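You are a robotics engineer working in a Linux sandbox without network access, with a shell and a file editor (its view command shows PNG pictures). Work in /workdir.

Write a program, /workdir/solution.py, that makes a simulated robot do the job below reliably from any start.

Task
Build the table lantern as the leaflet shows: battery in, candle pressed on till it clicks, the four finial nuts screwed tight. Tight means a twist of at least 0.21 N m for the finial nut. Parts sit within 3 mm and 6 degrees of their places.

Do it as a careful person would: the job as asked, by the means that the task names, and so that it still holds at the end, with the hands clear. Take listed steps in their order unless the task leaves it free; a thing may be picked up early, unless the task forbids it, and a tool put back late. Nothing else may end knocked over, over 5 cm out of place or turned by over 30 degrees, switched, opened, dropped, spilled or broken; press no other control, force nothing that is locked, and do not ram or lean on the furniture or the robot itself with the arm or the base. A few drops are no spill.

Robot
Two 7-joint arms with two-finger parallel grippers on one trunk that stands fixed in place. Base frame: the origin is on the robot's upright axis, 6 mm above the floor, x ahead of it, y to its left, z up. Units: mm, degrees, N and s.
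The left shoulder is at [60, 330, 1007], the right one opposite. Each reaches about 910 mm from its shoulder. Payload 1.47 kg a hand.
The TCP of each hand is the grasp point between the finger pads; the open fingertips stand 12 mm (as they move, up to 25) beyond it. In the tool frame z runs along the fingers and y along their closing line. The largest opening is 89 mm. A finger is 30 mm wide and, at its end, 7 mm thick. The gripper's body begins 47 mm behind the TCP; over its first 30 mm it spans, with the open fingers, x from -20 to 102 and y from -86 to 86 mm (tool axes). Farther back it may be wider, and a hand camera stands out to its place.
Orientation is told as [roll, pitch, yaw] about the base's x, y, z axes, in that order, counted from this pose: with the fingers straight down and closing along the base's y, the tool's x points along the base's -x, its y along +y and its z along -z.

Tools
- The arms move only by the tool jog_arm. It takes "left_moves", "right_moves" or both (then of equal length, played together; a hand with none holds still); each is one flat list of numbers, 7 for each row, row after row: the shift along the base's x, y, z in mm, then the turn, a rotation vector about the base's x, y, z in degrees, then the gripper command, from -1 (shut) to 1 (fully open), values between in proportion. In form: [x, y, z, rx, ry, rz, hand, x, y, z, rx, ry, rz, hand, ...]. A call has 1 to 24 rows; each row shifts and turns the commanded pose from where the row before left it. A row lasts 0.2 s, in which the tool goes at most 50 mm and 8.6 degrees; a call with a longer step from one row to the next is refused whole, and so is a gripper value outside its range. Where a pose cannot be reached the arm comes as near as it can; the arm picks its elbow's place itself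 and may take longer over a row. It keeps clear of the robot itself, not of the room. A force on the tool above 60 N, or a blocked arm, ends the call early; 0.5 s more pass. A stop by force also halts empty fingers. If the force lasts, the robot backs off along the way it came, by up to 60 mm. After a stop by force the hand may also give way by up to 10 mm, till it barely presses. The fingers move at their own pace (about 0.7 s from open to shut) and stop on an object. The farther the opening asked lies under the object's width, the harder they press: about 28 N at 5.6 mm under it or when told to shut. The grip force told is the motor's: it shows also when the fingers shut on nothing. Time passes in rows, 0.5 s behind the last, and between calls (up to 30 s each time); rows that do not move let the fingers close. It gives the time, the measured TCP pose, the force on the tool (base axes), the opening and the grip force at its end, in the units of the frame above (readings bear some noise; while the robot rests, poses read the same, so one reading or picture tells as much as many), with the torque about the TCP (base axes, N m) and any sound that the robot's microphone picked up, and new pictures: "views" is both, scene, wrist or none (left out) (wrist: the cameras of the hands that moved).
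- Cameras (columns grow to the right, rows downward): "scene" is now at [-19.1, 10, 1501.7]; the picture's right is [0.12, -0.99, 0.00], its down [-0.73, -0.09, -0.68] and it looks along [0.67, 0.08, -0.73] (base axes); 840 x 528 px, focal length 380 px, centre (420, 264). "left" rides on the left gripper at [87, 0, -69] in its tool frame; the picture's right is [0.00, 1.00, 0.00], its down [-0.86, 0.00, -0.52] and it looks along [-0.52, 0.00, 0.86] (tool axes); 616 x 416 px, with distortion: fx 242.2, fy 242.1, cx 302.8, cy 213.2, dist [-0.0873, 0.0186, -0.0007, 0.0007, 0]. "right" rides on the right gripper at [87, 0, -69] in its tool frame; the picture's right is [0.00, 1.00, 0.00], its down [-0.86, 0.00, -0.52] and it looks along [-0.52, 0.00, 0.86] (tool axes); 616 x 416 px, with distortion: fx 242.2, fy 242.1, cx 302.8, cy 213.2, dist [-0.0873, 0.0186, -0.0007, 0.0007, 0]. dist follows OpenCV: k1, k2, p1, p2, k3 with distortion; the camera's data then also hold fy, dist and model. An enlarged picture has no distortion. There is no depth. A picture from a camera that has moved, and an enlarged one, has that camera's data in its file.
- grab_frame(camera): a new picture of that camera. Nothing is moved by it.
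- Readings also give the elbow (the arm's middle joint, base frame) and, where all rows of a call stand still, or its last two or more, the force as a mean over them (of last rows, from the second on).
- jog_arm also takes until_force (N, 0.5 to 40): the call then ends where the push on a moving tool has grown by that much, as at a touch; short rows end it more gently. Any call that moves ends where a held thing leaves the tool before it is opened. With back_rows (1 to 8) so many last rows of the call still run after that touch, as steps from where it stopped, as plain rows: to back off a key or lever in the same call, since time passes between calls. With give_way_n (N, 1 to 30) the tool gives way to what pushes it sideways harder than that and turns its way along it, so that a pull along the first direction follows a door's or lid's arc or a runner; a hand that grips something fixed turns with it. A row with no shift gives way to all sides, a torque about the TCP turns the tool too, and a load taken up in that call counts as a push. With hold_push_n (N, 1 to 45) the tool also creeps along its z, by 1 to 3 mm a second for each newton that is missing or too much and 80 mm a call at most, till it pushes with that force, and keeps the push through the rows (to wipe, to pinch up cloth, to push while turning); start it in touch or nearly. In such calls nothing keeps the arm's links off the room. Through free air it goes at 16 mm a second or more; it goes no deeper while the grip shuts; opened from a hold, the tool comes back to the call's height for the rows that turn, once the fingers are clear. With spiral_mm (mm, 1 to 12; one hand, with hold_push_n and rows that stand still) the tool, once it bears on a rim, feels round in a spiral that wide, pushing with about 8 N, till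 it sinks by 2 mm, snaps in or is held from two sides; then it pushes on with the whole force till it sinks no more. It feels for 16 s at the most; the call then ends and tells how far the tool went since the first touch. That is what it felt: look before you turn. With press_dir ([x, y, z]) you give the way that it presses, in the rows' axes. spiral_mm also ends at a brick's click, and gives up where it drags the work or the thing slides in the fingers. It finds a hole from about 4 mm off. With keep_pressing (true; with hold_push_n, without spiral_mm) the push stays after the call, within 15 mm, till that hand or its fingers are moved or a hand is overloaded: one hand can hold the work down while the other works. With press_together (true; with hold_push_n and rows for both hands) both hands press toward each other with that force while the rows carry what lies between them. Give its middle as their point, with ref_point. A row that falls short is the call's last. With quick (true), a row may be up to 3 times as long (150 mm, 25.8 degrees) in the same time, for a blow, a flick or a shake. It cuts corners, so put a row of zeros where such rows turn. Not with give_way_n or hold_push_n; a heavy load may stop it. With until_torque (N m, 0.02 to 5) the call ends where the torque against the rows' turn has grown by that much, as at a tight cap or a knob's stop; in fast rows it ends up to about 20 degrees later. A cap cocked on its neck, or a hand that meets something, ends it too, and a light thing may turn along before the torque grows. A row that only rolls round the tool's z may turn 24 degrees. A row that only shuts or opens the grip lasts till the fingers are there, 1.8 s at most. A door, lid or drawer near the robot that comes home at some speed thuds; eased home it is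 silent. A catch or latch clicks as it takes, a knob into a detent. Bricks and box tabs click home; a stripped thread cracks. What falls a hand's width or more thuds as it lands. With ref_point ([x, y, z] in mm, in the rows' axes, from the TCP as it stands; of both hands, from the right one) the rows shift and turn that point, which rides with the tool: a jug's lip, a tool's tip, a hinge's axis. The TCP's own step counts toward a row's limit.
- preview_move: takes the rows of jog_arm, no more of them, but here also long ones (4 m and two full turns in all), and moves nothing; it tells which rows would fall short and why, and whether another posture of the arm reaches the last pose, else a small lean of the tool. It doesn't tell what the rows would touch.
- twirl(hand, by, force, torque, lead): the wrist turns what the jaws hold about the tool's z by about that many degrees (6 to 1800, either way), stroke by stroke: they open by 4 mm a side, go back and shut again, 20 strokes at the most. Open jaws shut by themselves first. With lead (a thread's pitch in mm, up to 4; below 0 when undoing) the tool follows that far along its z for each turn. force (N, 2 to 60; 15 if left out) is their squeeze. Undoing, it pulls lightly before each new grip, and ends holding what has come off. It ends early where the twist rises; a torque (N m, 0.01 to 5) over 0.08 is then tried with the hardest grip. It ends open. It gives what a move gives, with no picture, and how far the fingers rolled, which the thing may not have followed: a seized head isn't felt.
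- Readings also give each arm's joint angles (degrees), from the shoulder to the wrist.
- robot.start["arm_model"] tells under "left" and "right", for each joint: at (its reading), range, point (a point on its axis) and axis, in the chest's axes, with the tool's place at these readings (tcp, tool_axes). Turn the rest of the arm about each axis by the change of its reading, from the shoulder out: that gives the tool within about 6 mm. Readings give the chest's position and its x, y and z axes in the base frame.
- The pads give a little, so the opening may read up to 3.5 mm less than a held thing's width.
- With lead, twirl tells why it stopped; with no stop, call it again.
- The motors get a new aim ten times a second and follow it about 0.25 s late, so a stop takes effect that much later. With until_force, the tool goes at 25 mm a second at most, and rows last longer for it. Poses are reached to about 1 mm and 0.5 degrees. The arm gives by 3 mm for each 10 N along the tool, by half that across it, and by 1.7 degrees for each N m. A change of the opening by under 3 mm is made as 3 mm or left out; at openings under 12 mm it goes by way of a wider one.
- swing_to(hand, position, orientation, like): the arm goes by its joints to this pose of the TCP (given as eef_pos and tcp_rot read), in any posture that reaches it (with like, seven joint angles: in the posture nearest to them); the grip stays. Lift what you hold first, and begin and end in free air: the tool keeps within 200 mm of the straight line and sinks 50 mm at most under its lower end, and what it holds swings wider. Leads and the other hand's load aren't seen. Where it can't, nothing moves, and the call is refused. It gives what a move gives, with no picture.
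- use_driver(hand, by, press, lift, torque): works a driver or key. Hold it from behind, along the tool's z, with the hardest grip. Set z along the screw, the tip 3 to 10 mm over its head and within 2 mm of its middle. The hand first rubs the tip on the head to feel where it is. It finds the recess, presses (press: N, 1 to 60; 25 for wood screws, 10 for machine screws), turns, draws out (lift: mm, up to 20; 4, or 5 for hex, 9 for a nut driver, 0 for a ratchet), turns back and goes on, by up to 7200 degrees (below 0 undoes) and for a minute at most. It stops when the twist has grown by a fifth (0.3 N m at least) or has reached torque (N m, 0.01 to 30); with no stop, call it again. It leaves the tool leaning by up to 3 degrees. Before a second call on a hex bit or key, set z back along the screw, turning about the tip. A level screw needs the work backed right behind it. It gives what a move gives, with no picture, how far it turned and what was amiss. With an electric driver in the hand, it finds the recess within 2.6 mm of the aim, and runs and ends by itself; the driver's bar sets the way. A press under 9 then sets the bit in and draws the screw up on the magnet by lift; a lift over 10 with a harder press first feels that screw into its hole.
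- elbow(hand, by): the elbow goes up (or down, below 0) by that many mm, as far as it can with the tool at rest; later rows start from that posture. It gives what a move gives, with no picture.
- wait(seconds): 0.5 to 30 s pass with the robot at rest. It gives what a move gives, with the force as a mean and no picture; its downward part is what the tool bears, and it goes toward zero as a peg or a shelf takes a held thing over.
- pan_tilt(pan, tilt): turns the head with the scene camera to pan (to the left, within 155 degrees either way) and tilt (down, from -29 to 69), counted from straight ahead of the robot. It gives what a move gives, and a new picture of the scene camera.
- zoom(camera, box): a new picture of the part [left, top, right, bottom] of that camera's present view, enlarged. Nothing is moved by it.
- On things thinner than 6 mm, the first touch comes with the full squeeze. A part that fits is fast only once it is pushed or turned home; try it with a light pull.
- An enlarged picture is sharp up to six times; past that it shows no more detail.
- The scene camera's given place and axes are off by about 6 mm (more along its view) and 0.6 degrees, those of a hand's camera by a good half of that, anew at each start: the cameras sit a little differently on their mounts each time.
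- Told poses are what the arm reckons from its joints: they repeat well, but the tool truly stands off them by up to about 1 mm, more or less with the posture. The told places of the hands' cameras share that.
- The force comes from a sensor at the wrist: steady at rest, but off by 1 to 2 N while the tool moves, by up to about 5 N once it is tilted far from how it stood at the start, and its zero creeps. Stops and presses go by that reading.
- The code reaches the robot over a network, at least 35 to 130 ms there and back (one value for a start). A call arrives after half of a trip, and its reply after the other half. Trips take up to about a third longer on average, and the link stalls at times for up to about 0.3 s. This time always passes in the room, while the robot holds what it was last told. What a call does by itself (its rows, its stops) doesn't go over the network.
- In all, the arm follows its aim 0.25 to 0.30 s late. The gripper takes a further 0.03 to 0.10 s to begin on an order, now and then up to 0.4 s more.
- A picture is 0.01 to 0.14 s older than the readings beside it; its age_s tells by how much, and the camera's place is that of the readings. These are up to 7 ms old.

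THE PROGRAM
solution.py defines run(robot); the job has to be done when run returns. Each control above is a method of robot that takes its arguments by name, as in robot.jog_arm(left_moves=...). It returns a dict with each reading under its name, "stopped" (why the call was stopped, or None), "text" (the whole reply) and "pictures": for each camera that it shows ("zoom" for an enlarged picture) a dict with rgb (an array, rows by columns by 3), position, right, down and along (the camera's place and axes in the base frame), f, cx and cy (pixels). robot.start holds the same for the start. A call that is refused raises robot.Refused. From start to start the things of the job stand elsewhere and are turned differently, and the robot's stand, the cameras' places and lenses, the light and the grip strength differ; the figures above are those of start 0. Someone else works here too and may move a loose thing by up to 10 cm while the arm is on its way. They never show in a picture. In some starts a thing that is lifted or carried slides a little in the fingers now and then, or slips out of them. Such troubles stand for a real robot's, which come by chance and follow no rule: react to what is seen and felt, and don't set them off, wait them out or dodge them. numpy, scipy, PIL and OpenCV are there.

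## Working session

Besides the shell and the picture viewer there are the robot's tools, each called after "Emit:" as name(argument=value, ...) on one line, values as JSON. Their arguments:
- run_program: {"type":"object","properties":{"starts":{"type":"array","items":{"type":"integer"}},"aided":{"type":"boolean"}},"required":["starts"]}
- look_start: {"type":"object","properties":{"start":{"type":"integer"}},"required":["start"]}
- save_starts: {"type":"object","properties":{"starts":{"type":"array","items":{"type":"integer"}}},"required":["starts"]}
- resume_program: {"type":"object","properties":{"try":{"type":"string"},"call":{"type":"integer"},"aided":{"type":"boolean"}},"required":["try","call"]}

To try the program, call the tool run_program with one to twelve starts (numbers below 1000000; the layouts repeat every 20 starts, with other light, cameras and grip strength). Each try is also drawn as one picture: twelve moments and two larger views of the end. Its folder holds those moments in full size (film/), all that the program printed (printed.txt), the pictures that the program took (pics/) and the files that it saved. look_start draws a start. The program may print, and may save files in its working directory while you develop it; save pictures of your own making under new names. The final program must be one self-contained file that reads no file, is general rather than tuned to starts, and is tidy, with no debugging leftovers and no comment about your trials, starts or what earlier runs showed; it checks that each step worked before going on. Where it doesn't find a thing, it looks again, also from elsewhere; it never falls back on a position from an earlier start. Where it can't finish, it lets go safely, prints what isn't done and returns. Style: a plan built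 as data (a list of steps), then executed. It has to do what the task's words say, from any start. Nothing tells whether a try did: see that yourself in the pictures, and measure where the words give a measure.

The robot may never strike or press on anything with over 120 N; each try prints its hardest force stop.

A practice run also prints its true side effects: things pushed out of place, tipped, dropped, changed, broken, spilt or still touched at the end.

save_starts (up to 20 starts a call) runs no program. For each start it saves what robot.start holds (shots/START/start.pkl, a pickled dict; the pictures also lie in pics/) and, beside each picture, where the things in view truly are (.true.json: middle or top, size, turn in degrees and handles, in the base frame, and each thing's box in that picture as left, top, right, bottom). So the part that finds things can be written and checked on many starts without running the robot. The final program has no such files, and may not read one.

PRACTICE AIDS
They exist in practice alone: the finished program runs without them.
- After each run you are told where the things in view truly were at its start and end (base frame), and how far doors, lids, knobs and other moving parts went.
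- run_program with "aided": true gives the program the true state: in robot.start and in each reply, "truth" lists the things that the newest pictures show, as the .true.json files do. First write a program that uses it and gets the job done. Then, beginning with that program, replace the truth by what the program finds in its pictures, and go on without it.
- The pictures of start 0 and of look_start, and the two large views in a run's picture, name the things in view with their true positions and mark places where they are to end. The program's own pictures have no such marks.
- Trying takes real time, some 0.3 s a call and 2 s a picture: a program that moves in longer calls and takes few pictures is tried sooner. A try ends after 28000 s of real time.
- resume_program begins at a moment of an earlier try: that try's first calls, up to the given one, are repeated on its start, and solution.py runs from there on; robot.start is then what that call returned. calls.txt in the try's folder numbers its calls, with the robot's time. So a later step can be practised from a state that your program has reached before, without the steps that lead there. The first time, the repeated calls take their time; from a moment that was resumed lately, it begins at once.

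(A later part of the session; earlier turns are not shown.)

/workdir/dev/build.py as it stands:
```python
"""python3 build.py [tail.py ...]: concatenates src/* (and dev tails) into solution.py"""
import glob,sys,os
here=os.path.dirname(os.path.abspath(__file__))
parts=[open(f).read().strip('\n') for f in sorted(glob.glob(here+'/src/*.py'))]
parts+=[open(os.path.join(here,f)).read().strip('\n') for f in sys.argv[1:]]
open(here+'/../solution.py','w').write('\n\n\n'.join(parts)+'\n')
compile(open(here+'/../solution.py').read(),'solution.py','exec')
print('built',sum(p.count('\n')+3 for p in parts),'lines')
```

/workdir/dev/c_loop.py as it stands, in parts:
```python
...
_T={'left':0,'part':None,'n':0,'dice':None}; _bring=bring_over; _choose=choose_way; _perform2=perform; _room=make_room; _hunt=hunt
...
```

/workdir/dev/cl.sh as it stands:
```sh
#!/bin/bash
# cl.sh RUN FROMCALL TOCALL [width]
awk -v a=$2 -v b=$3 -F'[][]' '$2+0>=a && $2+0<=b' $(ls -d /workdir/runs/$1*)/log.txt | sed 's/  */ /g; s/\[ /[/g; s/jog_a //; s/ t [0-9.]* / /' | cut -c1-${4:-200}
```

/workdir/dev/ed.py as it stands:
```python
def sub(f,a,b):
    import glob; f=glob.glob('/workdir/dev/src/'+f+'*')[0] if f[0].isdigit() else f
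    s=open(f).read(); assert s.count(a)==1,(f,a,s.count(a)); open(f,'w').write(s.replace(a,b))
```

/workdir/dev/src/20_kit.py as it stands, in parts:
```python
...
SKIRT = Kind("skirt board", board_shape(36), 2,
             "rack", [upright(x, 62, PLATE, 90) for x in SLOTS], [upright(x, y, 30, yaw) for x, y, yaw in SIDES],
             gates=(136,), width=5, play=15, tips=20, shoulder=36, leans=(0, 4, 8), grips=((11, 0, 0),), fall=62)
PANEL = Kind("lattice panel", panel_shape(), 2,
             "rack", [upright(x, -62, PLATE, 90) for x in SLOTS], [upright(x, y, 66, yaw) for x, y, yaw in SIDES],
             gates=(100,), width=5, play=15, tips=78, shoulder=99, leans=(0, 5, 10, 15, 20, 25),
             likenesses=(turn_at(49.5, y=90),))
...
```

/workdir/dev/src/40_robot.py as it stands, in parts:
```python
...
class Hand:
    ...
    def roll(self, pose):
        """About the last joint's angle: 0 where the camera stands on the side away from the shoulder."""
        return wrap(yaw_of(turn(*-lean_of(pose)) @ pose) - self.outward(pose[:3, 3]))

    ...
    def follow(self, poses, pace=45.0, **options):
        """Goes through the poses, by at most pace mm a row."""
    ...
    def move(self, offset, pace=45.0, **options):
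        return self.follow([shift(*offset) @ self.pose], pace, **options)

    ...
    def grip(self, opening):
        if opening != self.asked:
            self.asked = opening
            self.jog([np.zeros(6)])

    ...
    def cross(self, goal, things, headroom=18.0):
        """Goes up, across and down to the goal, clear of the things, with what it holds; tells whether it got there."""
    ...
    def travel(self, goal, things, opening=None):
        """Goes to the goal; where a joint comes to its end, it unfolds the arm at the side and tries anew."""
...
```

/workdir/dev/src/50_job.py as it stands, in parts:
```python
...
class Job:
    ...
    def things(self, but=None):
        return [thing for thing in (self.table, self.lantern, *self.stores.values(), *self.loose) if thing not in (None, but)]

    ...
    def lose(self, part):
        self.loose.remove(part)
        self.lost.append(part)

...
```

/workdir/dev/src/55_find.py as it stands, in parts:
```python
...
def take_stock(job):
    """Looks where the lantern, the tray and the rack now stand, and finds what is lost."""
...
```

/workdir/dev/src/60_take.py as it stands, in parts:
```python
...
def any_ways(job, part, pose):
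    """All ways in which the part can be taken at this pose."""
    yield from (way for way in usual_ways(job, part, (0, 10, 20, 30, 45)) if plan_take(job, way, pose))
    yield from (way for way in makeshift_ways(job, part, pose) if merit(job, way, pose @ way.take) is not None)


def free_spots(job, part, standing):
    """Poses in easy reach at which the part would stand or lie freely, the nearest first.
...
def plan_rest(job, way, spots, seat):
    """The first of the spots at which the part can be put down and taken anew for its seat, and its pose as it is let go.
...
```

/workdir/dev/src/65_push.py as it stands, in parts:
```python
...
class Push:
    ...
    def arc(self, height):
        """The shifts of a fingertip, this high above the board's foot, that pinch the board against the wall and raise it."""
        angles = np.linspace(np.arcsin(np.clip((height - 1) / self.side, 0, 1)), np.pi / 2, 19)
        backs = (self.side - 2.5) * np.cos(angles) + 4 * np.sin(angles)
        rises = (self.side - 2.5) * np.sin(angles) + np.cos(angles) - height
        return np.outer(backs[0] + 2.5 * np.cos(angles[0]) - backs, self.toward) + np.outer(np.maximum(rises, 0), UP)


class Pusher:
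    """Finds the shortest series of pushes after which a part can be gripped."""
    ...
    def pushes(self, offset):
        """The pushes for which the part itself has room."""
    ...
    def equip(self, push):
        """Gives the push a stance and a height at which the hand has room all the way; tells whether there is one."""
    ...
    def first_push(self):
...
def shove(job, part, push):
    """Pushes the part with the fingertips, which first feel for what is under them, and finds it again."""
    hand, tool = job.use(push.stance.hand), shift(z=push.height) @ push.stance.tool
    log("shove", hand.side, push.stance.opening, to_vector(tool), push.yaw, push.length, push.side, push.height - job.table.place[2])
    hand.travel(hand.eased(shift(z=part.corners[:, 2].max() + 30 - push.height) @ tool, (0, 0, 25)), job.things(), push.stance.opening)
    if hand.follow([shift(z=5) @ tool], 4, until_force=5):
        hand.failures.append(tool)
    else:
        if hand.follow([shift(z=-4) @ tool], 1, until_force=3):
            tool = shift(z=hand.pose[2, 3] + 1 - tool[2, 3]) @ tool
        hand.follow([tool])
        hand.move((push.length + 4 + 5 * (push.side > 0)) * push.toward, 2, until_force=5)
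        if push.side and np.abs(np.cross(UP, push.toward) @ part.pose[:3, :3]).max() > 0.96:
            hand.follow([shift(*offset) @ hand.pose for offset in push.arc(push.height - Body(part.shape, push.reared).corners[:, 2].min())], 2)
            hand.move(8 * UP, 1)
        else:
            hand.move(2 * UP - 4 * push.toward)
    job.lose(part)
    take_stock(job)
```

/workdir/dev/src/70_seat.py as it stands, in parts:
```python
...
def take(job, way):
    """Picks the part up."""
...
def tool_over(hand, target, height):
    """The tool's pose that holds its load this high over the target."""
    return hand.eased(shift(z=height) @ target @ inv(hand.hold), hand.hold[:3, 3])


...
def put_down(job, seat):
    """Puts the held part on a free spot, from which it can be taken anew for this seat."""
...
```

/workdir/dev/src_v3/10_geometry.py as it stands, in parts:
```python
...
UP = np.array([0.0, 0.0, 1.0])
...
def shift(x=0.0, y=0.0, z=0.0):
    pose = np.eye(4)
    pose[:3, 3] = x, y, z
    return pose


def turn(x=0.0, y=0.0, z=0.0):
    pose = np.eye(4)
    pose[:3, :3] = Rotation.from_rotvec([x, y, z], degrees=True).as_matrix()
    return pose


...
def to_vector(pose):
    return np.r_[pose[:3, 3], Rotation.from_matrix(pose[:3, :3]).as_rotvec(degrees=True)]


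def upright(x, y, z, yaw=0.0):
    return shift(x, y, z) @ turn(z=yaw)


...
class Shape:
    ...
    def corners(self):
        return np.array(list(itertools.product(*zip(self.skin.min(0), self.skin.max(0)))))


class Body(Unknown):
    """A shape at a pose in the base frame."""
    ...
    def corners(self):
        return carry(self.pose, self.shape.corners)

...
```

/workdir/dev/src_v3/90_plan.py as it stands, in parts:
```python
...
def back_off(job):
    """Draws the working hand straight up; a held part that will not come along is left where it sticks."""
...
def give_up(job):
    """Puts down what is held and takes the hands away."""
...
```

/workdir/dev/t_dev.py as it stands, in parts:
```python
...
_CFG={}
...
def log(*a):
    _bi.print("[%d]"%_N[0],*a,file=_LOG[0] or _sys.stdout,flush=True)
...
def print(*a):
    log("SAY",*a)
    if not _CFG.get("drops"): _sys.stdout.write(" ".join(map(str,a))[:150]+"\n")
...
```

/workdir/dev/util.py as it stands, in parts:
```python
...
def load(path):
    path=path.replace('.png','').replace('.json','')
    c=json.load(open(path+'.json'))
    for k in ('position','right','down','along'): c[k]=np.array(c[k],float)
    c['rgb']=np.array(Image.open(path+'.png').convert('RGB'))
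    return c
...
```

```bash
cd /workdir/dev; grep -n "shove\|push to\|FOUND" ../runs/045_start23/log.txt | head -8 | cut -c1-220; ./cl.sh 045 573 600 230; head -5 ../runs/045_start23/calls.txt; grep -n "641\.\|640\.\|642\." ../runs/042_start23/calls.txt | head; grep "STEP 9 " ../runs/042_start23/log.txt
```

```text
37:[530] FOUND 1 skirt board [ 599.3 -228.8   19.8] up [ 0.   -0.92  0.4 ] TRUTH miss [ 0.3 -0.8 -0.8] yaw -81.0 tilt 66
40:[530] push to [ 0.26 15.21  0.  ] 117.50640869440703 2 36.0
41:[530] shove right 0 [ 608.29 -288.7   771.14  106.92  124.09  -18.85] 98.50130109086066 15 0.0 13.384541831938463
63:[573] FOUND 1 skirt board [ 600.3 -214.7   19.4] up [ 0.   -0.92  0.38] TRUTH miss [ 0.3 -0.7 -1.1] yaw -81.0 tilt 68
65:[573] push to [0. 0. 0.] 50 1 36.0
66:[573] shove right 0 [ 565.59 -219.87  775.1   117.5   136.36    0.  ] 8.501301090860663 0 36.0 21.351778569017142
90:[618] FOUND 1 skirt board [ 600.3 -214.7   19.5] up [ 0.   -0.92  0.39] TRUTH miss [-0.7 -0.7 -1.1] yaw -81.0 tilt 68
92:[618] push to [0. 0. 0.] 50 1 36.0
[573] best body 8 sup 0.79 [0.84 0.61 0.78 0.72] moved [0.16 2.63 0.11 5.78 0.21 0.02]
[573] FOUND 1 skirt board [600.3 -214.7 19.4] up [0. -0.92 0.38] TRUTH miss [0.3 -0.7 -1.1] yaw -81.0 tilt 68
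[573] chose in 0 s
[573] push to [0. 0. 0.] 50 1 36.0
[573] shove right 0 [565.59 -219.87 775.1 117.5 136.36 0. ] 8.501301090860663 0 36.0 21.351778569017142
[574] . r 1 [0. 0. 5.] [592.4, -230.2, 1031.9] [0.0, 25.3, -169.1] F [0.4, 0.4, 1.2] w 88.8 
[575] . r 1 [0. 0. 0.] [592.4, -230.2, 1031.9] [0.0, 25.3, -169.1] F [0.4, 0.3, 0.8] w 0.0 
[576] . r 16 [-26.8 10.3 -219.4] [565.0, -219.0, 812.4] [0.0, -0.3, -81.4] F [-0.2, -0.3, 1.1] w 0.0 
[577] . r 9 [0.6 -0.9 -32.3] {'until_force': 5} [565.5, -220.2, 779.9] [0.1, 0.2, -81.4] F [0.4, -0.4, 0.9] w 0.0 
[578] . r 9 [0.1 0.3 -8.8] {'until_force': 3} [565.7, -220.4, 777.0] [0.2, 0.2, -81.5] F [0.2, -0.3, 1.5] w 0.0 STOP 5 (right hand): on the row's line, as far along as the tool got
[579] . r 1 [-0.1 0.5 1. ] [565.8, -219.6, 778.1] [-0.4, -0.3, -81.5] F [0.4, -0.4, 0.5] w 0.0 
[580] . r 5 [8.9 1.3 0. ] {'until_force': 5} [574.7, -218.3, 777.7] [-0.4, -0.2, -81.4] F [0.2, -0.2, 0.3] w 0.0 
[581] . r 24 [16.9 2.5 19.2] [591.4, -216.2, 797.0] [-0.4, -0.2, -81.4] F [0.1, -0.1, 0.5] w 0.0 
[582] . r 13 [14.4 2.1 3.1] [605.7, -213.4, 800.5] [-0.4, -0.2, -81.4] F [-0.1, -0.4, 0.4] w 0.0 
[583] . r 8 [0. 0. 8.] [606.0, -213.6, 808.6] [-0.4, -0.2, -81.5] F [0.3, -0.1, 0.7] w 0.0 
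[584] . r 24 [-155.4 -171.6 228.6] [449.5, -386.1, 1036.1] [-19.1, -18.0, 118.3] F [0.0, -0.2, 1.0] w 0.0 
[585] . r 6 [-40.6 -44.8 59.6] [408.7, -431.0, 1095.4] [0.1, -32.9, 70.1] F [0.2, -0.2, 0.8] w 0.0 
[586] . swing r 1 [0. 0. 0.] [410.4, -430.6, 1096.9] [0.1, -32.9, 70.1] F [-0.2, -0.3, 0.9] w 0.0 
[587] . r 1 [0. 0. 0.] [410.5, -430.5, 1096.8] [0.1, -32.9, 70.1] F [0.0, -0.2, 0.7] w 88.8 
[591] track lantern (12, 6) sup 0.50 [0.53 0.44 0.48] [586.47 12.79 729.68 -0. 0. 1.11] moved [0. 0.02 0.26 -0. 0. 0.03]
[595] track lantern (36, 18) sup 0.50 [0.55 0.44 0.48] [586.4 12.63 729.72 -0. 0. 1.1 ] moved [-0.07 -0.14 0.29 0. 0. 0.02]
[599] track body (12, 6) sup 0.73 [0.59 0.59 0.48] [666.11 340.77 729.7 0. -0. -8.32] moved [0.46 0.24 0.28 0. 0. -0.46]
1 5.0 s swing_to
2 9.8 s swing_to
3 11.0 s pan_tilt
4 11.1 s zoom
5 15.1 s zoom
470:470 640.5 s jog_arm
471:471 641.5 s wait
472:472 641.6 s zoom
473:473 641.7 s zoom
474:474 641.9 s zoom
[474] STEP 9 skirt board 1 t 641.5 cpu 65 real 689
```

```bash
cd /workdir/dev; for d in ../runs/0*; do if [ -f $d/log.txt ] && ! grep -q INJECT $d/log.txt; then grep -H "slipped out" $d/log.txt | cut -c9-140; fi; done | head -30; cat slides.py | head -30; cat o_route.py
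```

```text
030_start10/log.txt:[678] SAY finial nut 1 tight: the finial nut has slipped out of the fingers
030_start10/log.txt:[695] SAY finial nut 2 tight: the finial nut has slipped out of the fingers
035_start16/log.txt:[1154] SAY roof: the roof has slipped out of the fingers
035_start16/log.txt:[1214] SAY roof: the roof has slipped out of the fingers
037_start21/log.txt:[474] SAY skirt board 1: the skirt board has slipped out of the fingers
037_start23/log.txt:[463] SAY post 4: the post has slipped out of the fingers
037_start24/log.txt:[1206] SAY roof: the roof has slipped out of the fingers
037_start25/log.txt:[721] SAY lattice panel 4: the lattice panel has slipped out of the fingers
037_start25/log.txt:[976] SAY finial nut 3 tight: the finial nut has slipped out of the fingers
037_start28/log.txt:[344] SAY post 2: the post has slipped out of the fingers
042_start21/log.txt:[809] SAY finial nut 1 tight: the finial nut has slipped out of the fingers
042_start25/log.txt:[177] SAY battery in: the battery has slipped out of the fingers
042_start25/log.txt:[930] SAY finial nut 2 tight: the finial nut has slipped out of the fingers
import sys,re,glob,numpy as np
for d in sorted(sum([glob.glob('/workdir/runs/'+a+'*') for a in sys.argv[1:]],[])):
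    out=[];first=False;step=None
    for l in open(d+'/log.txt'):
        if '] STEP ' in l: step=int(l.split()[2]); first=True
        if step is None or step<3: continue
        m=re.search(r'\] (fit|track) (\w+) .*moved \[(.*)\]',l)
        if m:
            v=np.array(m[3].split(),float)
            if m[1]=='fit' and first and m[2]!='lantern':
                first=False
                if np.linalg.norm(v[:3])>2.2 or np.linalg.norm(v[3:])>1.5: out.append(f'slide {step} {m[2]} {v.round(1)}')
            elif m[1]=='track' and np.linalg.norm(v[:3])>3.5 or m[2]=='lantern' and np.linalg.norm(v[:3])>3: out.append(f'moved {step} {m[2]} {v.round(1)}')
        if 'SAY' in l or 'thud' in l or 'crack' in l: out.append(f'{step} '+re.sub(r'\s+',' ',l)[:110])
    print(d.split('/')[-1],'last step',step); print('\n'.join('   '+re.sub(r'\s+',' ',o) for o in out))
import replay; from o_lib import *; from o_plan import route
import time
replay._PICS[0]=False
for f in sys.argv[1:]:
    run,step=f.split(':'); 
    if not os.path.exists(rundir(run)+'/state_%s.pkl'%step): continue
    job=state(run,int(step))[1]; replay._mend(job); replay._JOB[0]=job
    part=job.loose[-1]; kind=part.kind
    # other strays are taken away
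    job.loose=[p for p in job.loose if p is part or min(norm(p.place-(job.stores[p.kind.store].pose@h)[:3,3]) for h in p.kind.homes)<8]
    t=time.time(); replay._LOG[0]=open('/dev/null','w')
    desc='%s %s at %s up %s'%(f[4:],kind.name.split()[0],(part.middle-job.table.place[2]*UP).round(),part.pose[2,:3])
    try: r=route(job,kind,kind.seats[0],[part])[0]
    except Exception as e:
        import traceback; r=traceback.format_exc()[-600:]
    sys.stdout.write('%s: %s %.0fs\n'%(desc,r,time.time()-t)); sys.stdout.flush()
```

```bash
cd /workdir/dev; for x in 035_start16:1154 035_start16:1214 037_start21:474 037_start23:463 037_start24:1206 037_start25:721 037_start25:976 037_start28:344 042_start21:809 042_start25:177 042_start25:930; do r=${x%:*}; c=${x#*:}; echo == $x; ./cl.sh $r $((c-2)) $c 330 | grep -v SAY; done; python3 slides.py 030 035 037 042 | grep -E "last step|slide" | cut -c1-100
```

```text
== 035_start16:1154
[1152] . l 1 [0. 0. 0.] [710.6, 479.6, 805.2] [0.0, 0.0, -171.3] F [1.9, -1.0, 0.8] w 21.6 
[1153] . l 3 [0. 0. 14.] [709.9, 479.7, 819.1] [-0.1, 0.0, -171.3] F [1.4, -0.8, -0.5] w 21.6 
[1154] . l 18 [-107. -428.9 199.6] [669.0, 313.5, 1014.7] [-0.4, -0.1, 174.6] F [1.8, -0.3, 0.5] w 0.0 heard: thud | STOP 11 (left hand): the held thing left the tool; the commanded pose is now the measured one
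== 035_start16:1214
[1212] . l 1 [0. 0. 0.] [674.2, 376.0, 804.8] [0.0, -0.1, 179.9] F [1.5, -0.2, 0.6] w 21.6 
[1213] . l 3 [0. 0. 14.] [673.8, 375.5, 819.2] [0.0, -0.1, 179.9] F [1.7, -0.7, -0.5] w 21.6 
[1214] . l 15 [-71.8 -323.6 199.5] [674.0, 376.1, 928.7] [-0.1, 0.0, 180.0] F [1.4, -0.6, 0.3] w 0.0 STOP 3 (left hand): the held thing left the tool; the commanded pose is now the measured one
== 037_start21:474
[472] . r 1 [0. 0. 0.] [591.4, -248.0, 802.4] [0.1, 0.0, -84.8] F [2.2, -0.5, 0.1] w 4.9 
[473] . r 3 [0. 0. 14.] [590.5, -248.0, 816.0] [0.0, 0.0, -84.8] F [0.4, -0.2, -0.5] w 4.9 
[474] . r 24 [29.6 169.7 183.1] [591.4, -247.6, 966.2] [0.1, 0.0, -84.8] F [0.6, -0.1, -0.5] w 0.0 STOP 5 (right hand): the held thing left the tool; the commanded pose is now the measured one
== 037_start23:463
[461] . l 1 [0. 0. 0.] [623.0, 316.5, 874.3] [0.0, 0.3, 172.2] F [0.6, -0.1, 0.1] w 22.1 
[462] . l 3 [0. 0. 14.] [623.2, 316.7, 888.8] [0.0, 0.3, 172.2] F [0.7, 0.4, 0.0] w 22.1 
[463] . l 14 [-92.2 -253. 183.5] [564.1, 154.7, 1069.5] [-0.1, 0.1, 178.7] F [0.7, 0.2, 0.3] w 0.0 heard: thud | STOP 11 (left hand): the held thing left the tool; the commanded pose is now the measured one
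== 037_start24:1206
[1204] . l 1 [0. 0. 0.] [742.6, 445.0, 806.1] [0.1, -0.3, -174.7] F [-0.3, -0.2, 0.4] w 21.6 
[1205] . l 3 [0. 0. 14.] [742.1, 445.0, 819.6] [0.0, -0.4, -174.7] F [-0.7, -0.6, -0.6] w 21.6 
[1206] . l 18 [-170.7 -427.6 199.9] [738.6, 444.5, 998.9] [-0.2, 3.9, -174.6] F [-0.3, -0.2, 0.1] w 0.0 heard: thud | STOP 5 (left hand): the held thing left the tool; the commanded pose is now the measured one
== 037_start25:721
[719] . r 1 [0. 0. 0.] [753.2, -281.4, 857.1] [0.0, 0.0, -94.3] F [-0.5, 0.2, -0.2] w 4.8 
[720] . r 3 [0. 0. 14.] [753.0, -281.1, 871.5] [0.0, 0.0, -94.3] F [-0.9, 0.0, -0.4] w 4.8 
[721] . r 16 [-220.7 303.9 183.8] [741.8, -281.4, 1037.4] [6.0, 1.1, -94.2] F [-0.9, 0.3, -0.4] w 0.0 STOP 5 (right hand): the held thing left the tool; the commanded pose is now the measured one
== 037_start25:976
[974] . l 1 [0. 0. 0.] [761.8, 278.3, 784.6] [0.1, 0.0, -172.1] F [0.2, 0.7, -1.6] w 22.9 
[975] . l 3 [0. 0. 14.] [761.5, 278.4, 798.7] [0.1, 0.0, -172.1] F [0.1, 0.9, -2.0] w 22.9 
[976] . l 16 [-225. -308.6 198.6] [692.9, 184.9, 994.3] [-0.1, 0.0, 179.1] F [0.1, 0.9, -1.9] w 0.0 heard: thud | STOP 9 (left hand): the held thing left the tool; the commanded pose is now the measured one
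== 037_start28:344
[342] . l 1 [0. 0. 0.] [534.1, 278.0, 881.0] [-0.2, -0.3, -172.3] F [-0.2, 0.0, 1.8] w 21.8 
[343] . l 3 [0. 0. 14.] [533.5, 277.6, 893.7] [-0.2, -0.3, -172.3] F [0.1, -0.1, -1.2] w 21.8 
[344] . l 13 [90.2 -212.9 185.1] [623.6, 66.3, 1079.2] [0.0, -0.1, -179.3] F [0.0, 0.2, -0.5] w 0.0 heard: thud | STOP 13 (left hand): the held thing left the tool; the commanded pose is now the measured one
== 042_start21:809
[807] . l 1 [0. 0. 0.] [692.7, 197.9, 787.6] [0.0, 5.2, 179.4] F [0.2, -0.1, -0.2] w 22.8 
[808] . l 3 [0. 0. 14.] [692.8, 198.2, 801.7] [-0.1, 5.2, 179.4] F [0.1, 0.1, -1.1] w 22.8 
[809] . l 13 [-59.5 -235.3 183.5] [688.5, 181.7, 983.5] [0.1, 5.0, 177.3] F [-0.8, -0.1, -0.1] w 0.0 heard: thud | STOP 6 (left hand): the held thing left the tool; the commanded pose is now the measured one
== 042_start25:177
[175] . l 1 [0. 0. 0.] [758.2, 408.6, 787.2] [0.0, 0.2, -171.9] F [-0.3, 0.0, 0.5] w 29.7 
[176] . l 3 [0. 0. 14.] [757.6, 408.2, 801.6] [0.1, 0.2, -171.9] F [-0.5, 0.2, -0.2] w 29.7 
[177] . l 17 [-169.2 -384.7 183.1] [641.0, 141.8, 982.9] [-0.2, 0.1, -177.6] F [-0.4, 0.0, 0.2] w 0.0 heard: thud | STOP 14 (left hand): the held thing left the tool; the commanded pose is now the measured one
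== 042_start25:930
[928] . l 1 [0. 0. 0.] [693.6, 329.4, 784.0] [0.0, -0.1, -171.7] F [0.1, 1.0, -1.4] w 22.9 
[929] . l 3 [0. 0. 14.] [693.7, 329.3, 797.7] [0.0, -0.1, -171.7] F [0.2, 0.9, -2.1] w 22.9 
[930] . l 14 [-52.1 -255. 199.2] [647.3, 101.6, 980.1] [-0.1, 0.0, 152.8] F [0.4, 0.8, -1.5] w 0.0 heard: thud | STOP 14 (left hand): the held thing left the tool; the commanded pose is now the measured one
030_start10 last step 23
   slide 17 frame [ 0.3 -2.2 0. -0.1 0. 0.1]
030_start11 last step 23
030_start12 last step 23
030_start13 last step 23
   slide 12 board [ 1. -0.7 -2.4 -0.8 -2.4 0.2]
   slide 14 panel [-0.1 0.1 -3.9 0.1 0.1 -0. ]
   slide 16 panel [-1.1 1.4 -0.3 1.5 0.2 -0.5]
030_start14 last step 23
030_start15 last step 5
   slide 5 post [ 0.1 -1.1 2.6 0. 0.6 0.7]
030_start16 last step 14
   slide 14 panel [ 4.5 2.8 1.7 1. -2.1 2. ]
030_start17 last step 14
   slide 14 panel [ 0.9 0.1 0.8 0.1 -1.6 -0.3]
030_start18 last step 23
   slide 9 board [-0.2 0.6 -0.1 1.7 -0.4 -0.3]
030_start19 last step 23
   slide 14 panel [-8.4 0.2 0. 0.1 3. -0.2]
030_start7 last step 23
   slide 17 frame [-0.5 -2.2 -0.2 -0.1 0.1 -0.2]
030_start8 last step 23
035_start16 last step 23
035_start17 last step 23
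037_start20 last step 23
037_start21 last step 12
037_start22 last step 23
037_start23 last step 8
037_start24 last step 23
037_start25 last step 21
037_start26 last step 23
037_start27 last step 23
037_start28 last step 8
037_start29 last step 23
037_start30 last step 23
037_start31 last step 23
042_start21 last step 23
042_start23 last step 23
042_start25 last step 19
042_start28 last step 23
```

```bash
cd /workdir/dev; cat o_plan.py | head -50; python3 build.py t_dev.py; (for r in 044_start4 044_start5; do for s in $(ls ../runs/$r | grep -oP 'state_\K[3-5][0-9]'); do echo $r:$s; done; done) | OMP_NUM_THREADS=1 timeout 560 xargs -P2 -n1 python3 o_route.py 2>&1 | sort | sed 's/  */ /g' | cut -c1-200
```

```text
# offline: plans all grasps on the true layouts
import replay; from replay import *
import pickle,json,time
def make(k,edge=500,yaw0=0):
    class R: start=pickle.load(open('../shots/%d/start.pkl'%k,'rb'))
    job=Job(R); T={}
    for f in glob.glob('../shots/%d/pics/*.true.json'%k):
        for t in json.load(open(f))['things']: T.setdefault(t['name'],[]).append(t)
    z=T['lantern base'][0]['foot_top_z'][0]; job.table=Body(TABLE,upright(edge,10,z))
    for n,kind in (('top frame',FRAME),('lantern roof',ROOF),('lantern battery',BATTERY)):
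        if n in T: t=T[n][0]; tray=upright(*t['centre'][:2],z,t['yaw']+90)@shift(*-kind.homes[0][:2,3]); break
    bs=[(t,62) for t in T.get('skirt board',[])]+[(t,-62) for t in T.get('lattice panel',[])]
    ps=np.array([(turn(z=-(t['yaw']+90))@shift(*t['centre']))[:2,3]-(0,y) for t,y in bs]); yaw=bs[0][0]['yaw']+90
    rack=turn(z=yaw)@shift(ps[:,0].min()+75,ps[:,1].mean(),z)
    job.stores={'tray':Body(TRAY,tray),'rack':Body(RACK,rack)}
    job.lantern=Body(BASE,choose_workplace(job)@upright(6,0,0,yaw0))
    job.loose=[Part(kind,job.stores[kind.store].pose@h) for kind in KINDS for h in kind.homes]
    return job
def tag(way): return way.hand.side[0]+'%d%s%s'%(round(tilt_of(way.hold@DOWN)),'t%d'%round(tilt_of(way.take)) if 1<tilt_of(way.take)<9 else '','f%d'%way.fall if way.fall else '')+('x' if way.width==36 else '')+('' if way.part.stands else '[tilt %.0f roll %.0f]'%(tilt_of(way.part.pose@way.take@inv(way.hold)@DOWN),way.hand.roll(way.part.pose@way.take@inv(way.hold))))
def route(job,kind,seat,parts=None):
    o=''
    parts=parts or [p for p in job.loose if p.kind is kind]
    for _ in range(12):
        way=choose_way(job,parts,seat)
        if way is None:
            part=parts[0]
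            P=Pusher(job,part); p=P.first_push()
            if p is None: return o+'FAIL',part
            o+='%s%s%d(%.0f@%.0f h%.0f t%.0f)'%('rear%d'%p.side if p.side else 'push',p.stance.hand.side[0],p.stance.opening,p.length,p.yaw,p.height-job.table.place[2],tilt_of(p.stance.tool@DOWN))
            off=p.length*p.toward; part.pose=p.reared if p.side else shift(*off+P.relief.lifts(P.below,[off])[0]*UP)@part.pose; continue
        o+=tag(way)
        if way.put is not None: return o,way.part
        s,p=plan_rest(job,way,free_spots(job,way.part,True),seat) or plan_rest(job,way,free_spots(job,way.part,False),seat); t=p@inv(way.hold)
        o+='>(%d,%d%s%s)'%(*s[:2,3],'' if s[2,2]>.5 else ' lying','' if tilt_of(t@DOWN)<31 else ' tilt %.0f roll %.0f'%(tilt_of(t@DOWN),way.hand.roll(t))); way.part.pose=s
    return o+'LOOP',parts[0]
if __name__=='__main__':
  for k in map(int,sys.argv[2:]):
    job=make(k,float(sys.argv[1])); out=[]; t=time.time()
    for kind in KINDS:
        o=kind.name.split()[-1][:4]+':'
        for seat in kind.seats:
            r,part=route(job,kind,seat); o+=r
            job.loose.remove(part)
            if kind is NUT:
                hold=inv(shift(z=3)@DOWN@shift(z=-fingertips(36)))
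                o+='/'+''.join(h.side[0].upper() for h in job.hands if any(merit(job,Way(part,h,hold),job.lantern.pose@seat@shift(z=6)@s,4) is not None for s in kind.turns))
            o+=' '; job.lantern.shape=Shape().include(job.lantern.shape).include(kind.shape,seat)
        out.append(o)
    log(k,job.lantern.place[:2].round(),' '.join(out),'%.0fs'%(time.time()-t))
built 2417 lines
start4:31 skirt at [ 563. -134. 13.] up [ 0. 1. -0.]: rear36r0(5@-5 h1 t0)r0f13 1s
start4:32 skirt at [588. 56. 48.] up [ 0. -0. 1.]: pushl0(15@96 h59 t0)pushl0(25@276 h60 t20)r0f13 7s
start4:33 skirt at [567. 205. 13.] up [0. 1. 0.]: l90x[tilt 0 roll 154]>(472,495 lying)l0[tilt 90 roll -68]>(592,-153)r0f13 2s
start4:34 skirt at [ 692. -161. 28.] up [-0. -0. 1.]: r0f13 0s
start4:35 skirt at [625. -69. 3.] up [ 0. 1. -0.]: pushr0(60@6 h1 t35)r90x[tilt 0 roll -20]>(530,-162 lying)r15[tilt 90 roll 42]>(691,-162)r0f13 5s
start4:36 skirt at [645. -79. 11.] up [0.02 0.99 0.12]: pushr0(90@2 h3 t20)rear36r0(18@265 h1 t15)r8t3f43 4s
start4:37 lattice at [576. -75. 30.] up [0.04 1. 0.08]: l45[tilt 91 roll -33]>(581,-277 tilt 45 roll -48)r5 0s
start4:39 lattice at [706. -41. 16.] up [-0. 0.96 0.27]: rear91r0(19@265 h1 t20)r75[tilt 15 roll 155]>(631,-281 tilt 75 roll 86)r5 2s
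start5:31 skirt at [ 548. -145. 3.] up [ 0. -1. 0.]: rear36r0(13@-4 h1 t0)r0f13 1s
start5:32 skirt at [ 629. -153. 21.] up [ 0. -0.89 0.46]: rear36r0(4@-4 h21 t0)r0f13 1s
start5:33 skirt at [667. 27. 10.] up [ 0. -0.08 1. ]: FAIL 3s
start5:34 skirt at [640. -71. 18.] up [-0. -0. 1.]: r15>(611,-146)r0f13 0s
start5:35 skirt at [540. -64. 9.] up [-0.01 -0.94 0.34]: r90x[tilt 20 roll -30]>(534,-373 lying)r0[tilt 90 roll -36]>(611,-146)r0f13 2s
start5:36 lattice at [ 659. -263. 61.] up [-0.04 -0.05 1. ]: pushr0(15@8 h51 t0)r15>(602,-269)r10 1s
start5:37 lattice at [734. 35. 3.] up [-0. -1. 0.]: pushr0(60@86 h1 t20)rear91l0(116@98 h1 t15)l45[tilt 45 roll 18]>(602,-269 tilt 45 roll 131)r10 15s
start5:38 lattice at [ 674. -193. 59.] up [ 0. -0.17 0.99]: r10 0s
```

```bash
cd /workdir/dev; cat ed.py; python3 - <<'E'
from ed import sub
sub('65','''    if hand.follow([shift(z=5) @ tool], 4, until_force=5):
        hand.failures.append(tool)
    else:
        if hand.follow([shift(z=-4) @ tool], 1, until_force=3):
            tool = shift(z=hand.pose[2, 3] + 1 - tool[2, 3]) @ tool
        hand.follow([tool])
        hand.move((push.length + 4 + 5 * (push.side > 0)) * push.toward, 2, until_force=5)
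        if push.side and np.abs(np.cross(UP, push.toward) @ part.pose[:3, :3]).max() > 0.96:
            hand.follow([shift(*offset) @ hand.pose for offset in push.arc(push.height - Body(part.shape, push.reared).corners[:, 2].min())], 2)
            hand.move(8 * UP, 1)
        else:
            hand.move(2 * UP - 4 * push.toward)
    job.lose(part)
    take_stock(job)
''','''    if not hand.follow([shift(z=5) @ tool], 4, until_force=5):
        lift = hand.pose[2, 3] + 1 - tool[2, 3] if hand.follow([shift(z=-4) @ tool], 1, until_force=3) else 0
        hand.follow([shift(z=lift) @ tool])
        pinched = hand.move((push.length + 4 + 20 * (push.side > 0)) * push.toward, 2, until_force=5)
        if pinched and push.side and np.abs(np.cross(UP, push.toward) @ part.pose[:3, :3]).max() > 0.96:
            height = max(push.height + lift, push.stance.sole) - Body(part.shape, push.reared).corners[:, 2].min()
            for pose in [shift(*offset) @ hand.pose for offset in push.arc(height)]:
                hand.follow([pose], 2)
            hand.move(8 * UP, 1)
        else:
            hand.move(2 * UP - 4 * push.toward)
    before = part.middle
    job.lose(part)
    take_stock(job)
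    if norm(part.middle - before) < 6:
        hand.failures.append(tool)
''')
E
grep -n "STEP 3 " ../runs/044_start*/log.txt; grep -h '"name"' ../shots/4/pics/*.true.json | sort | uniq -c | head -20; python3 -c "
import json,glob
print({t['name'] for f in glob.glob('../shots/4/pics/*.true.json') for t in json.load(open(f))['things']})"
```

```text
def sub(f,a,b):
    import glob; f=glob.glob('/workdir/dev/src/'+f+'*')[0] if f[0].isdigit() else f
    s=open(f).read(); assert s.count(a)==1,(f,a,s.count(a)); open(f,'w').write(s.replace(a,b))
      1 {"time_s": 0.0, "things": [{"name": "lantern base", "centre": [761.0, 54.0, 836.0], "size": [150.0, 150.0, 188.0], "yaw": -77.0, "tilt": 0, "foot_top_z": [742.0, 930.0], "box": [148, 264, 246, 392]}, {"name": "lantern battery", "centre": [776.0, 360.0, 763.0], "size": [30.0, 30.0, 21.0], "yaw": -85.0, "tilt": 0, "foot_top_z": [752.0, 773.0], "box": [330, 308, 343, 314]}, {"name": "grooved post", "centre": [625.0, 302.0, 822.0], "size": [22.0, 22.0, 140.0], "yaw": -85.0, "tilt": 0, "foot_top_z": [752.0, 892.0], "box": [306, 284, 324, 318]}, {"name": "skirt board", "centre": [592.0, -154.0, 770.0], "size": [91.0, 5.0, 36.0], "yaw": -95.0, "tilt": 0, "foot_top_z": [752.0, 788.0], "box": [42, 234, 99, 249]}, {"name": "lattice panel", "centre": [581.0, -278.0, 802.0], "size": [91.0, 5.0, 99.0], "yaw": -95.0, "tilt": 0, "foot_top_z": [752.0, 851.0], "box": [-12, 229, 42, 267]}, {"name": "grooved post", "centre": [631.0, 237.0, 822.0], "size": [22.0, 22.0, 140.0], "yaw": -85.0, "tilt": 0, "foot_top_z": [752.0, 892.0], "box": [262, 248, 285, 320]}, {"name": "skirt board", "centre": [642.0, -159.0, 770.0], "size": [91.0, 5.0, 36.0], "yaw": -95.0, "tilt": 0, "foot_top_z": [752.0, 788.0], "box": [54, 254, 108, 269]}, {"name": "lattice panel",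 "centre": [631.0, -282.0, 802.0], "size": [91.0, 5.0, 99.0], "yaw": -95.0, "tilt": 0, "foot_top_z": [752.0, 851.0], "box": [-11, 250, 52, 289]}, {"name": "grooved post", "centre": [561.0, 296.0, 822.0], "size": [22.0, 22.0, 140.0], "yaw": -85.0, "tilt": 0, "foot_top_z": [752.0, 892.0], "box": [303, 217, 322, 288]}, {"name": "skirt board", "centre": [692.0, -163.0, 770.0], "size": [91.0, 5.0, 36.0], "yaw": -95.0, "tilt": 0, "foot_top_z": [752.0, 788.0], "box": [65, 272, 116, 286]}, {"name": "lattice panel", "centre": [681.0, -286.0, 802.0], "size": [91.0, 5.0, 99.0], "yaw": -95.0, "tilt": 0, "foot_top_z": [752.0, 851.0], "box": [-11, 267, 63, 307]}, {"name": "grooved post", "centre": [566.0, 231.0, 822.0], "size": [22.0, 22.0, 140.0], "yaw": -85.0, "tilt": 0, "foot_top_z": [752.0, 892.0], "box": [253, 220, 280, 291]}, {"name": "skirt board", "centre": [741.0, -167.0, 770.0], "size": [91.0, 5.0, 36.0], "yaw": -95.0, "tilt": 0, "foot_top_z": [752.0, 788.0], "box": [75, 287, 123, 303]}, {"name": "lattice panel", "centre": [731.0, -291.0, 802.0], "size": [91.0, 5.0, 99.0], "yaw": -95.0, "tilt": 0, "foot_top_z": [752.0, 851.0], "box": [-11, 283, 73, 323]}, {"name": "top frame", "centre": [596.0, 408.0, 765.0], "size": [136.0, 136.0, 10.0], "yaw": -85.0, "tilt": 0, "foot_top_z": [760.0, 770.0], "box": [332, 207, 414, 274]}, {"name": "lantern roof", "centre": [743.0, 445.0, 774.0], "size": [90.0, 90.0, 44.0], "yaw": -85.0, "tilt": 0, "foot_top_z": [752.0, 796.0], "box": [355, 280, 392, 311]}]}
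      1 {"time_s": 0.0, "things": [{"name": "lantern base", "centre": [761.0, 54.0, 836.0], "size": [150.0, 150.0, 188.0], "yaw": -77.0, "tilt": 0, "foot_top_z": [742.0, 930.0], "box": [319, 270, 408, 397]}, {"name": "lantern battery", "centre": [776.0, 360.0, 763.0], "size": [30.0, 30.0, 21.0], "yaw": -85.0, "tilt": 0, "foot_top_z": [752.0, 773.0]}, {"name": "grooved post", "centre": [625.0, 302.0, 822.0], "size": [22.0, 22.0, 140.0], "yaw": -85.0, "tilt": 0, "foot_top_z": [752.0, 892.0], "box": [499, 281, 537, 316]}, {"name": "skirt board", "centre": [592.0, -154.0, 770.0], "size": [91.0, 5.0, 36.0], "yaw": -95.0, "tilt": 0, "foot_top_z": [752.0, 788.0], "box": [234, 244, 284, 259]}, {"name": "lattice panel", "centre": [581.0, -278.0, 802.0], "size": [91.0, 5.0, 99.0], "yaw": -95.0, "tilt": 0, "foot_top_z": [752.0, 851.0], "box": [150, 239, 221, 279]}, {"name": "grooved post", "centre": [631.0, 237.0, 822.0], "size": [22.0, 22.0, 140.0], "yaw": -85.0, "tilt": 0, "foot_top_z": [752.0, 892.0], "box": [441, 253, 500, 321]}, {"name": "skirt board", "centre": [642.0, -159.0, 770.0], "size": [91.0, 5.0, 36.0], "yaw": -95.0, "tilt": 0, "foot_top_z": [752.0, 788.0], "box": [235, 264, 283, 278]}, {"name": "lattice panel", "centre": [631.0, -282.0, 802.0], "size": [91.0, 5.0, 99.0], "yaw": -95.0, "tilt": 0, "foot_top_z": [752.0, 851.0], "box": [156, 261, 223, 296]}, {"name": "grooved post", "centre": [561.0, 296.0, 822.0], "size": [22.0, 22.0, 140.0], "yaw": -85.0, "tilt": 0, "foot_top_z": [752.0, 892.0], "box": [480, 226, 555, 291]}, {"name": "skirt board", "centre": [692.0, -163.0, 770.0], "size": [91.0, 5.0, 36.0], "yaw": -95.0, "tilt": 0, "foot_top_z": [752.0, 788.0], "box": [237, 281, 282, 295]}, {"name": "lattice panel", "centre": [681.0, -286.0, 802.0], "size": [91.0, 5.0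, 99.0], "yaw": -95.0, "tilt": 0, "foot_top_z": [752.0, 851.0], "box": [209, 279, 225, 316]}, {"name": "grooved post", "centre": [566.0, 231.0, 822.0], "size": [22.0, 22.0, 140.0], "yaw": -85.0, "tilt": 0, "foot_top_z": [752.0, 892.0], "box": [449, 228, 514, 294]}, {"name": "skirt board", "centre": [741.0, -167.0, 770.0], "size": [91.0, 5.0, 36.0], "yaw": -95.0, "tilt": 0, "foot_top_z": [752.0, 788.0], "box": [238, 297, 280, 309]}, {"name": "lattice panel", "centre": [731.0, -291.0, 802.0], "size": [91.0, 5.0, 99.0], "yaw": -95.0, "tilt": 0, "foot_top_z": [752.0, 851.0], "box": [203, 294, 227, 332]}, {"name": "top frame", "centre": [596.0, 408.0, 765.0], "size": [136.0, 136.0, 10.0], "yaw": -85.0, "tilt": 0, "foot_top_z": [760.0, 770.0], "box": [495, 216, 583, 275]}, {"name": "lantern roof", "centre": [743.0, 445.0, 774.0], "size": [90.0, 90.0, 44.0], "yaw": -85.0, "tilt": 0, "foot_top_z": [752.0, 796.0], "box": [506, 281, 536, 308]}]}
      1 {"time_s": 0.0, "things": [{"name": "lantern base", "centre": [761.0, 54.0, 836.0], "size": [150.0, 150.0, 188.0], "yaw": -77.0, "tilt": 0, "foot_top_z": [742.0, 930.0], "box": [387, 163, 451, 262]}, {"name": "lantern battery", "centre": [776.0, 360.0, 763.0], "size": [30.0, 30.0, 21.0], "yaw": -85.0, "tilt": 0, "foot_top_z": [752.0, 773.0], "box": [301, 218, 309, 229]}, {"name": "grooved post", "centre": [625.0, 302.0, 822.0], "size": [22.0, 22.0, 140.0], "yaw": -85.0, "tilt": 0, "foot_top_z": [752.0, 892.0], "box": [295, 224, 317, 274]}, {"name": "skirt board", "centre": [592.0, -154.0, 770.0], "size": [91.0, 5.0, 36.0], "yaw": -95.0, "tilt": 0, "foot_top_z": [752.0, 788.0], "box": [486, 278, 528, 291]}, {"name": "lattice panel", "centre": [581.0, -278.0, 802.0], "size": [91.0, 5.0, 99.0], "yaw": -95.0, "tilt": 0, "foot_top_z": [752.0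, 851.0], "box": [541, 264, 595, 297]}, {"name": "grooved post", "centre": [631.0, 237.0, 822.0], "size": [22.0, 22.0, 140.0], "yaw": -85.0, "tilt": 0, "foot_top_z": [752.0, 892.0], "box": [324, 223, 344, 273]}, {"name": "skirt board", "centre": [642.0, -159.0, 770.0], "size": [91.0, 5.0, 36.0], "yaw": -95.0, "tilt": 0, "foot_top_z": [752.0, 788.0], "box": [487, 261, 523, 274]}, {"name": "lattice panel", "centre": [631.0, -282.0, 802.0], "size": [91.0, 5.0, 99.0], "yaw": -95.0, "tilt": 0, "foot_top_z": [752.0, 851.0], "box": [540, 248, 592, 276]}, {"name": "grooved post", "centre": [561.0, 296.0, 822.0], "size": [22.0, 22.0, 140.0], "yaw": -85.0, "tilt": 0, "foot_top_z": [752.0, 892.0], "box": [290, 245, 313, 296]}, {"name": "skirt board", "centre": [692.0, -163.0, 770.0], "size": [91.0, 5.0, 36.0], "yaw": -95.0, "tilt": 0, "foot_top_z": [752.0, 788.0], "box": [487, 254, 524, 258]}, {"name": "lattice panel", "centre": [681.0, -286.0, 802.0], "size": [91.0, 5.0, 99.0], "yaw": -95.0, "tilt": 0, "foot_top_z": [752.0, 851.0], "box": [539, 232, 589, 261]}, {"name": "grooved post", "centre": [566.0, 231.0, 822.0], "size": [22.0, 22.0, 140.0], "yaw": -85.0, "tilt": 0, "foot_top_z": [752.0, 892.0], "box": [320, 244, 342, 295]}, {"name": "skirt board", "centre": [741.0, -167.0, 770.0], "size": [91.0, 5.0, 36.0], "yaw": -95.0, "tilt": 0, "foot_top_z": [752.0, 788.0]}, {"name": "lattice panel", "centre": [731.0, -291.0, 802.0], "size": [91.0, 5.0, 99.0], "yaw": -95.0, "tilt": 0, "foot_top_z": [752.0, 851.0], "box": [542, 218, 586, 238]}, {"name": "top frame", "centre": [596.0, 408.0, 765.0], "size": [136.0, 136.0, 10.0], "yaw": -85.0, "tilt": 0, "foot_top_z": [760.0, 770.0], "box": [225, 252, 294, 300]}, {"name": "lantern roof", "centre": [743.0, 445.0, 774.0], "size": [90.0, 90.0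, 44.0], "yaw": -85.0, "tilt": 0, "foot_top_z": [752.0, 796.0], "box": [251, 227, 282, 244]}]}
{'skirt board', 'top frame', 'lantern battery', 'lantern base', 'grooved post', 'lattice panel', 'lantern roof'}
```

```bash
cd /workdir/dev; cat > c_rear.py <<'E'
def _case(job,kind,posefn):
    seat=kind.seats[0]
    live=[p for p in job.loose if p.kind is kind and not getattr(p,'dead',0)]
    way=next(w for p in live for w in any_ways(job,p,p.straightened)); take(job,way); part=way.part; hand=way.hand; pose=posefn(job)
    pose=min((pose@s for s in part.kind.turns),key=lambda p:abs(hand.roll(p@inv(hand.hold))))
    hand.travel(tool_over(hand,pose,0),job.things()); hand.load=None; hand.grip(70); hand.move(100*UP)
    job.way=None; job.lost.append(part); _T['n']+=1; _T['step']=9; _T['fresh']=1; take_stock(job)
    for k in range(5):
        try:
            way=next((w for w in any_ways(job,part,part.straightened) if plan_rest(job,w,free_spots(job,part,True),None)),None) if k else None
            if way:
                log('way',way.hand.side,to_vector(way.hold)); take(job,way); put_down(job,None); log('RESULT',_T['n'],kind.name,'regained'); return
            P=Pusher(job,part); push=next((p for p in P.pushes(np.zeros(3)) if p.side and P.equip(p)),None) or P.first_push()
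            if not push: break
            shove(job,part,push)
        except Setback as e:
            log('SAY',e); back_off(job); take_stock(job)
    part.dead=1; log('RESULT',_T['n'],kind.name,'FAILED')
def _cases(*cases):
    def go(job):
        for c in cases:
            try: _case(job,*c)
            except (Setback,Impasse) as e: log('SAY',e); give_up(job); job.lost=[]; job.way=None
    _CFG.update(until=3,post=go,drops={'x':1})
E
cat > c.py <<'E'
R=lambda j:j.stores["rack"].pose
_cases((SKIRT,lambda j:R(j)@upright(-55,62,22,90)@turn(x=-25)),(SKIRT,lambda j:R(j)@upright(70,175,12,8)@turn(x=35)),(PANEL,lambda j:R(j)@upright(60,235,8,5)@turn(x=30)))
E
python3 build.py t_dev.py c_loop.py c_rear.py c.py
```

```text
built 2490 lines
```

Emit:
run_program(starts=[4,5], aided=true)

```text
start 4: the program ran to its end; ended at 1721 s after 1027 calls; force stops 0; side effects: none; picture: runs/046_start4/film.png
truly, at the start (base frame, mm): lantern base middle [761.0, 54.0, 836.0], turned -77.0 degrees; lantern battery middle [776.0, 360.0, 763.0], turned -85.0 degrees; grooved post middle [625.0, 302.0, 822.0], turned -85.0 degrees; skirt board middle [592.0, -154.0, 770.0], turned -95.0 degrees; lattice panel middle [581.0, -278.0, 802.0], turned -95.0 degrees; grooved post middle [631.0, 237.0, 822.0], turned -85.0 degrees; skirt board middle [642.0, -159.0, 770.0], turned -95.0 degrees; lattice panel middle [631.0, -282.0, 802.0], turned -95.0 degrees; grooved post middle [561.0, 296.0, 822.0], turned -85.0 degrees; skirt board middle [692.0, -163.0, 770.0], turned -95.0 degrees; lattice panel middle [681.0, -286.0, 802.0], turned -95.0 degrees; grooved post middle [566.0, 231.0, 822.0], turned -85.0 degrees; skirt board middle [741.0,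 -167.0, 770.0], turned -95.0 degrees; lattice panel middle [731.0, -291.0, 802.0], turned -95.0 degrees; top frame middle [596.0, 408.0, 765.0], turned -85.0 degrees; lantern roof middle [743.0, 445.0, 774.0], turned -85.0 degrees
truly, at the end (base frame, mm): lantern base middle [584.0, 23.0, 836.0], turned -88.0 degrees; lantern battery middle [776.0, 360.0, 763.0], turned -85.0 degrees; grooved post middle [625.0, 302.0, 822.0], turned -85.0 degrees; skirt board middle [613.0, -125.0, 761.0], turned -96.0 degrees; lattice panel middle [743.0, -138.0, 766.0], turned 174.0 degrees; grooved post middle [631.0, 237.0, 822.0], turned -85.0 degrees; skirt board middle [741.0, -112.0, 744.0], turned -6.0 degrees; lattice panel middle [620.0, -305.0, 802.0], turned -96.0 degrees; grooved post middle [561.0, 296.0, 822.0], turned -85.0 degrees; skirt board middle [683.0, -188.0, 770.0], turned -96.0 degrees; lattice panel middle [670.0, -310.0, 802.0], turned -96.0 degrees; grooved post middle [566.0, 231.0, 822.0], turned -85.0 degrees; skirt board middle [729.0, -230.0, 770.0], turned -96.0 degrees; lattice panel middle [719.0, -320.0, 802.0], turned -96.0 degrees; top frame middle [596.0, 408.0, 765.0], turned -85.0 degrees; lantern roof middle [743.0, 445.0, 774.0], turned -85.0 degrees

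start 5: the program ran to its end; ended at 1659 s after 1162 calls; force stops 0; side effects: none; picture: runs/046_start5/film.png
truly, at the start (base frame, mm): lantern base middle [789.0, 110.0, 840.0], turned -82.0 degrees; lantern battery middle [759.0, 409.0, 766.0], turned -82.0 degrees; grooved post middle [611.0, 343.0, 826.0], turned -82.0 degrees; skirt board middle [611.0, -147.0, 774.0], turned -94.0 degrees; lattice panel middle [602.0, -270.0, 805.0], turned -94.0 degrees; grooved post middle [620.0, 278.0, 826.0], turned -82.0 degrees; skirt board middle [661.0, -150.0, 774.0], turned -94.0 degrees; lattice panel middle [652.0, -274.0, 805.0], turned -94.0 degrees; grooved post middle [547.0, 334.0, 826.0], turned -82.0 degrees; skirt board middle [711.0, -154.0, 774.0], turned -94.0 degrees; lattice panel middle [702.0, -278.0, 805.0], turned -94.0 degrees; grooved post middle [556.0, 269.0, 826.0], turned -82.0 degrees; skirt board middle [761.0, -158.0, 774.0], turned -94.0 degrees; lattice panel middle [752.0, -281.0, 805.0], turned -94.0 degrees; top frame middle [577.0, 447.0, 769.0], turned -82.0 degrees; lantern roof middle [722.0, 491.0, 778.0], turned -82.0 degrees
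truly, at the end (base frame, mm): lantern base middle [589.0, 28.0, 840.0], turned -90.0 degrees; lantern battery middle [759.0, 409.0, 766.0], turned -82.0 degrees; grooved post middle [611.0, 343.0, 826.0], turned -82.0 degrees; skirt board middle [655.0, -180.0, 774.0], turned 79.0 degrees; lattice panel middle [783.0, -89.0, 752.0], turned 166.0 degrees; grooved post middle [620.0, 278.0, 826.0], turned -82.0 degrees; skirt board middle [666.0, -185.0, 774.0], turned -101.0 degrees; lattice panel middle [642.0, -307.0, 805.0], turned -101.0 degrees; grooved post middle [547.0, 334.0, 826.0], turned -82.0 degrees; skirt board middle [763.0, -117.0, 748.0], turned 170.0 degrees; lattice panel middle [692.0, -317.0, 805.0], turned -100.0 degrees; grooved post middle [556.0, 269.0, 826.0], turned -82.0 degrees; skirt board middle [761.0, -216.0, 774.0], turned -101.0 degrees; lattice panel middle [741.0, -325.0, 805.0], turned -100.0 degrees; top frame middle [577.0, 447.0, 769.0], turned -82.0 degrees; lantern roof middle [722.0, 491.0, 778.0], turned -82.0 degrees
```

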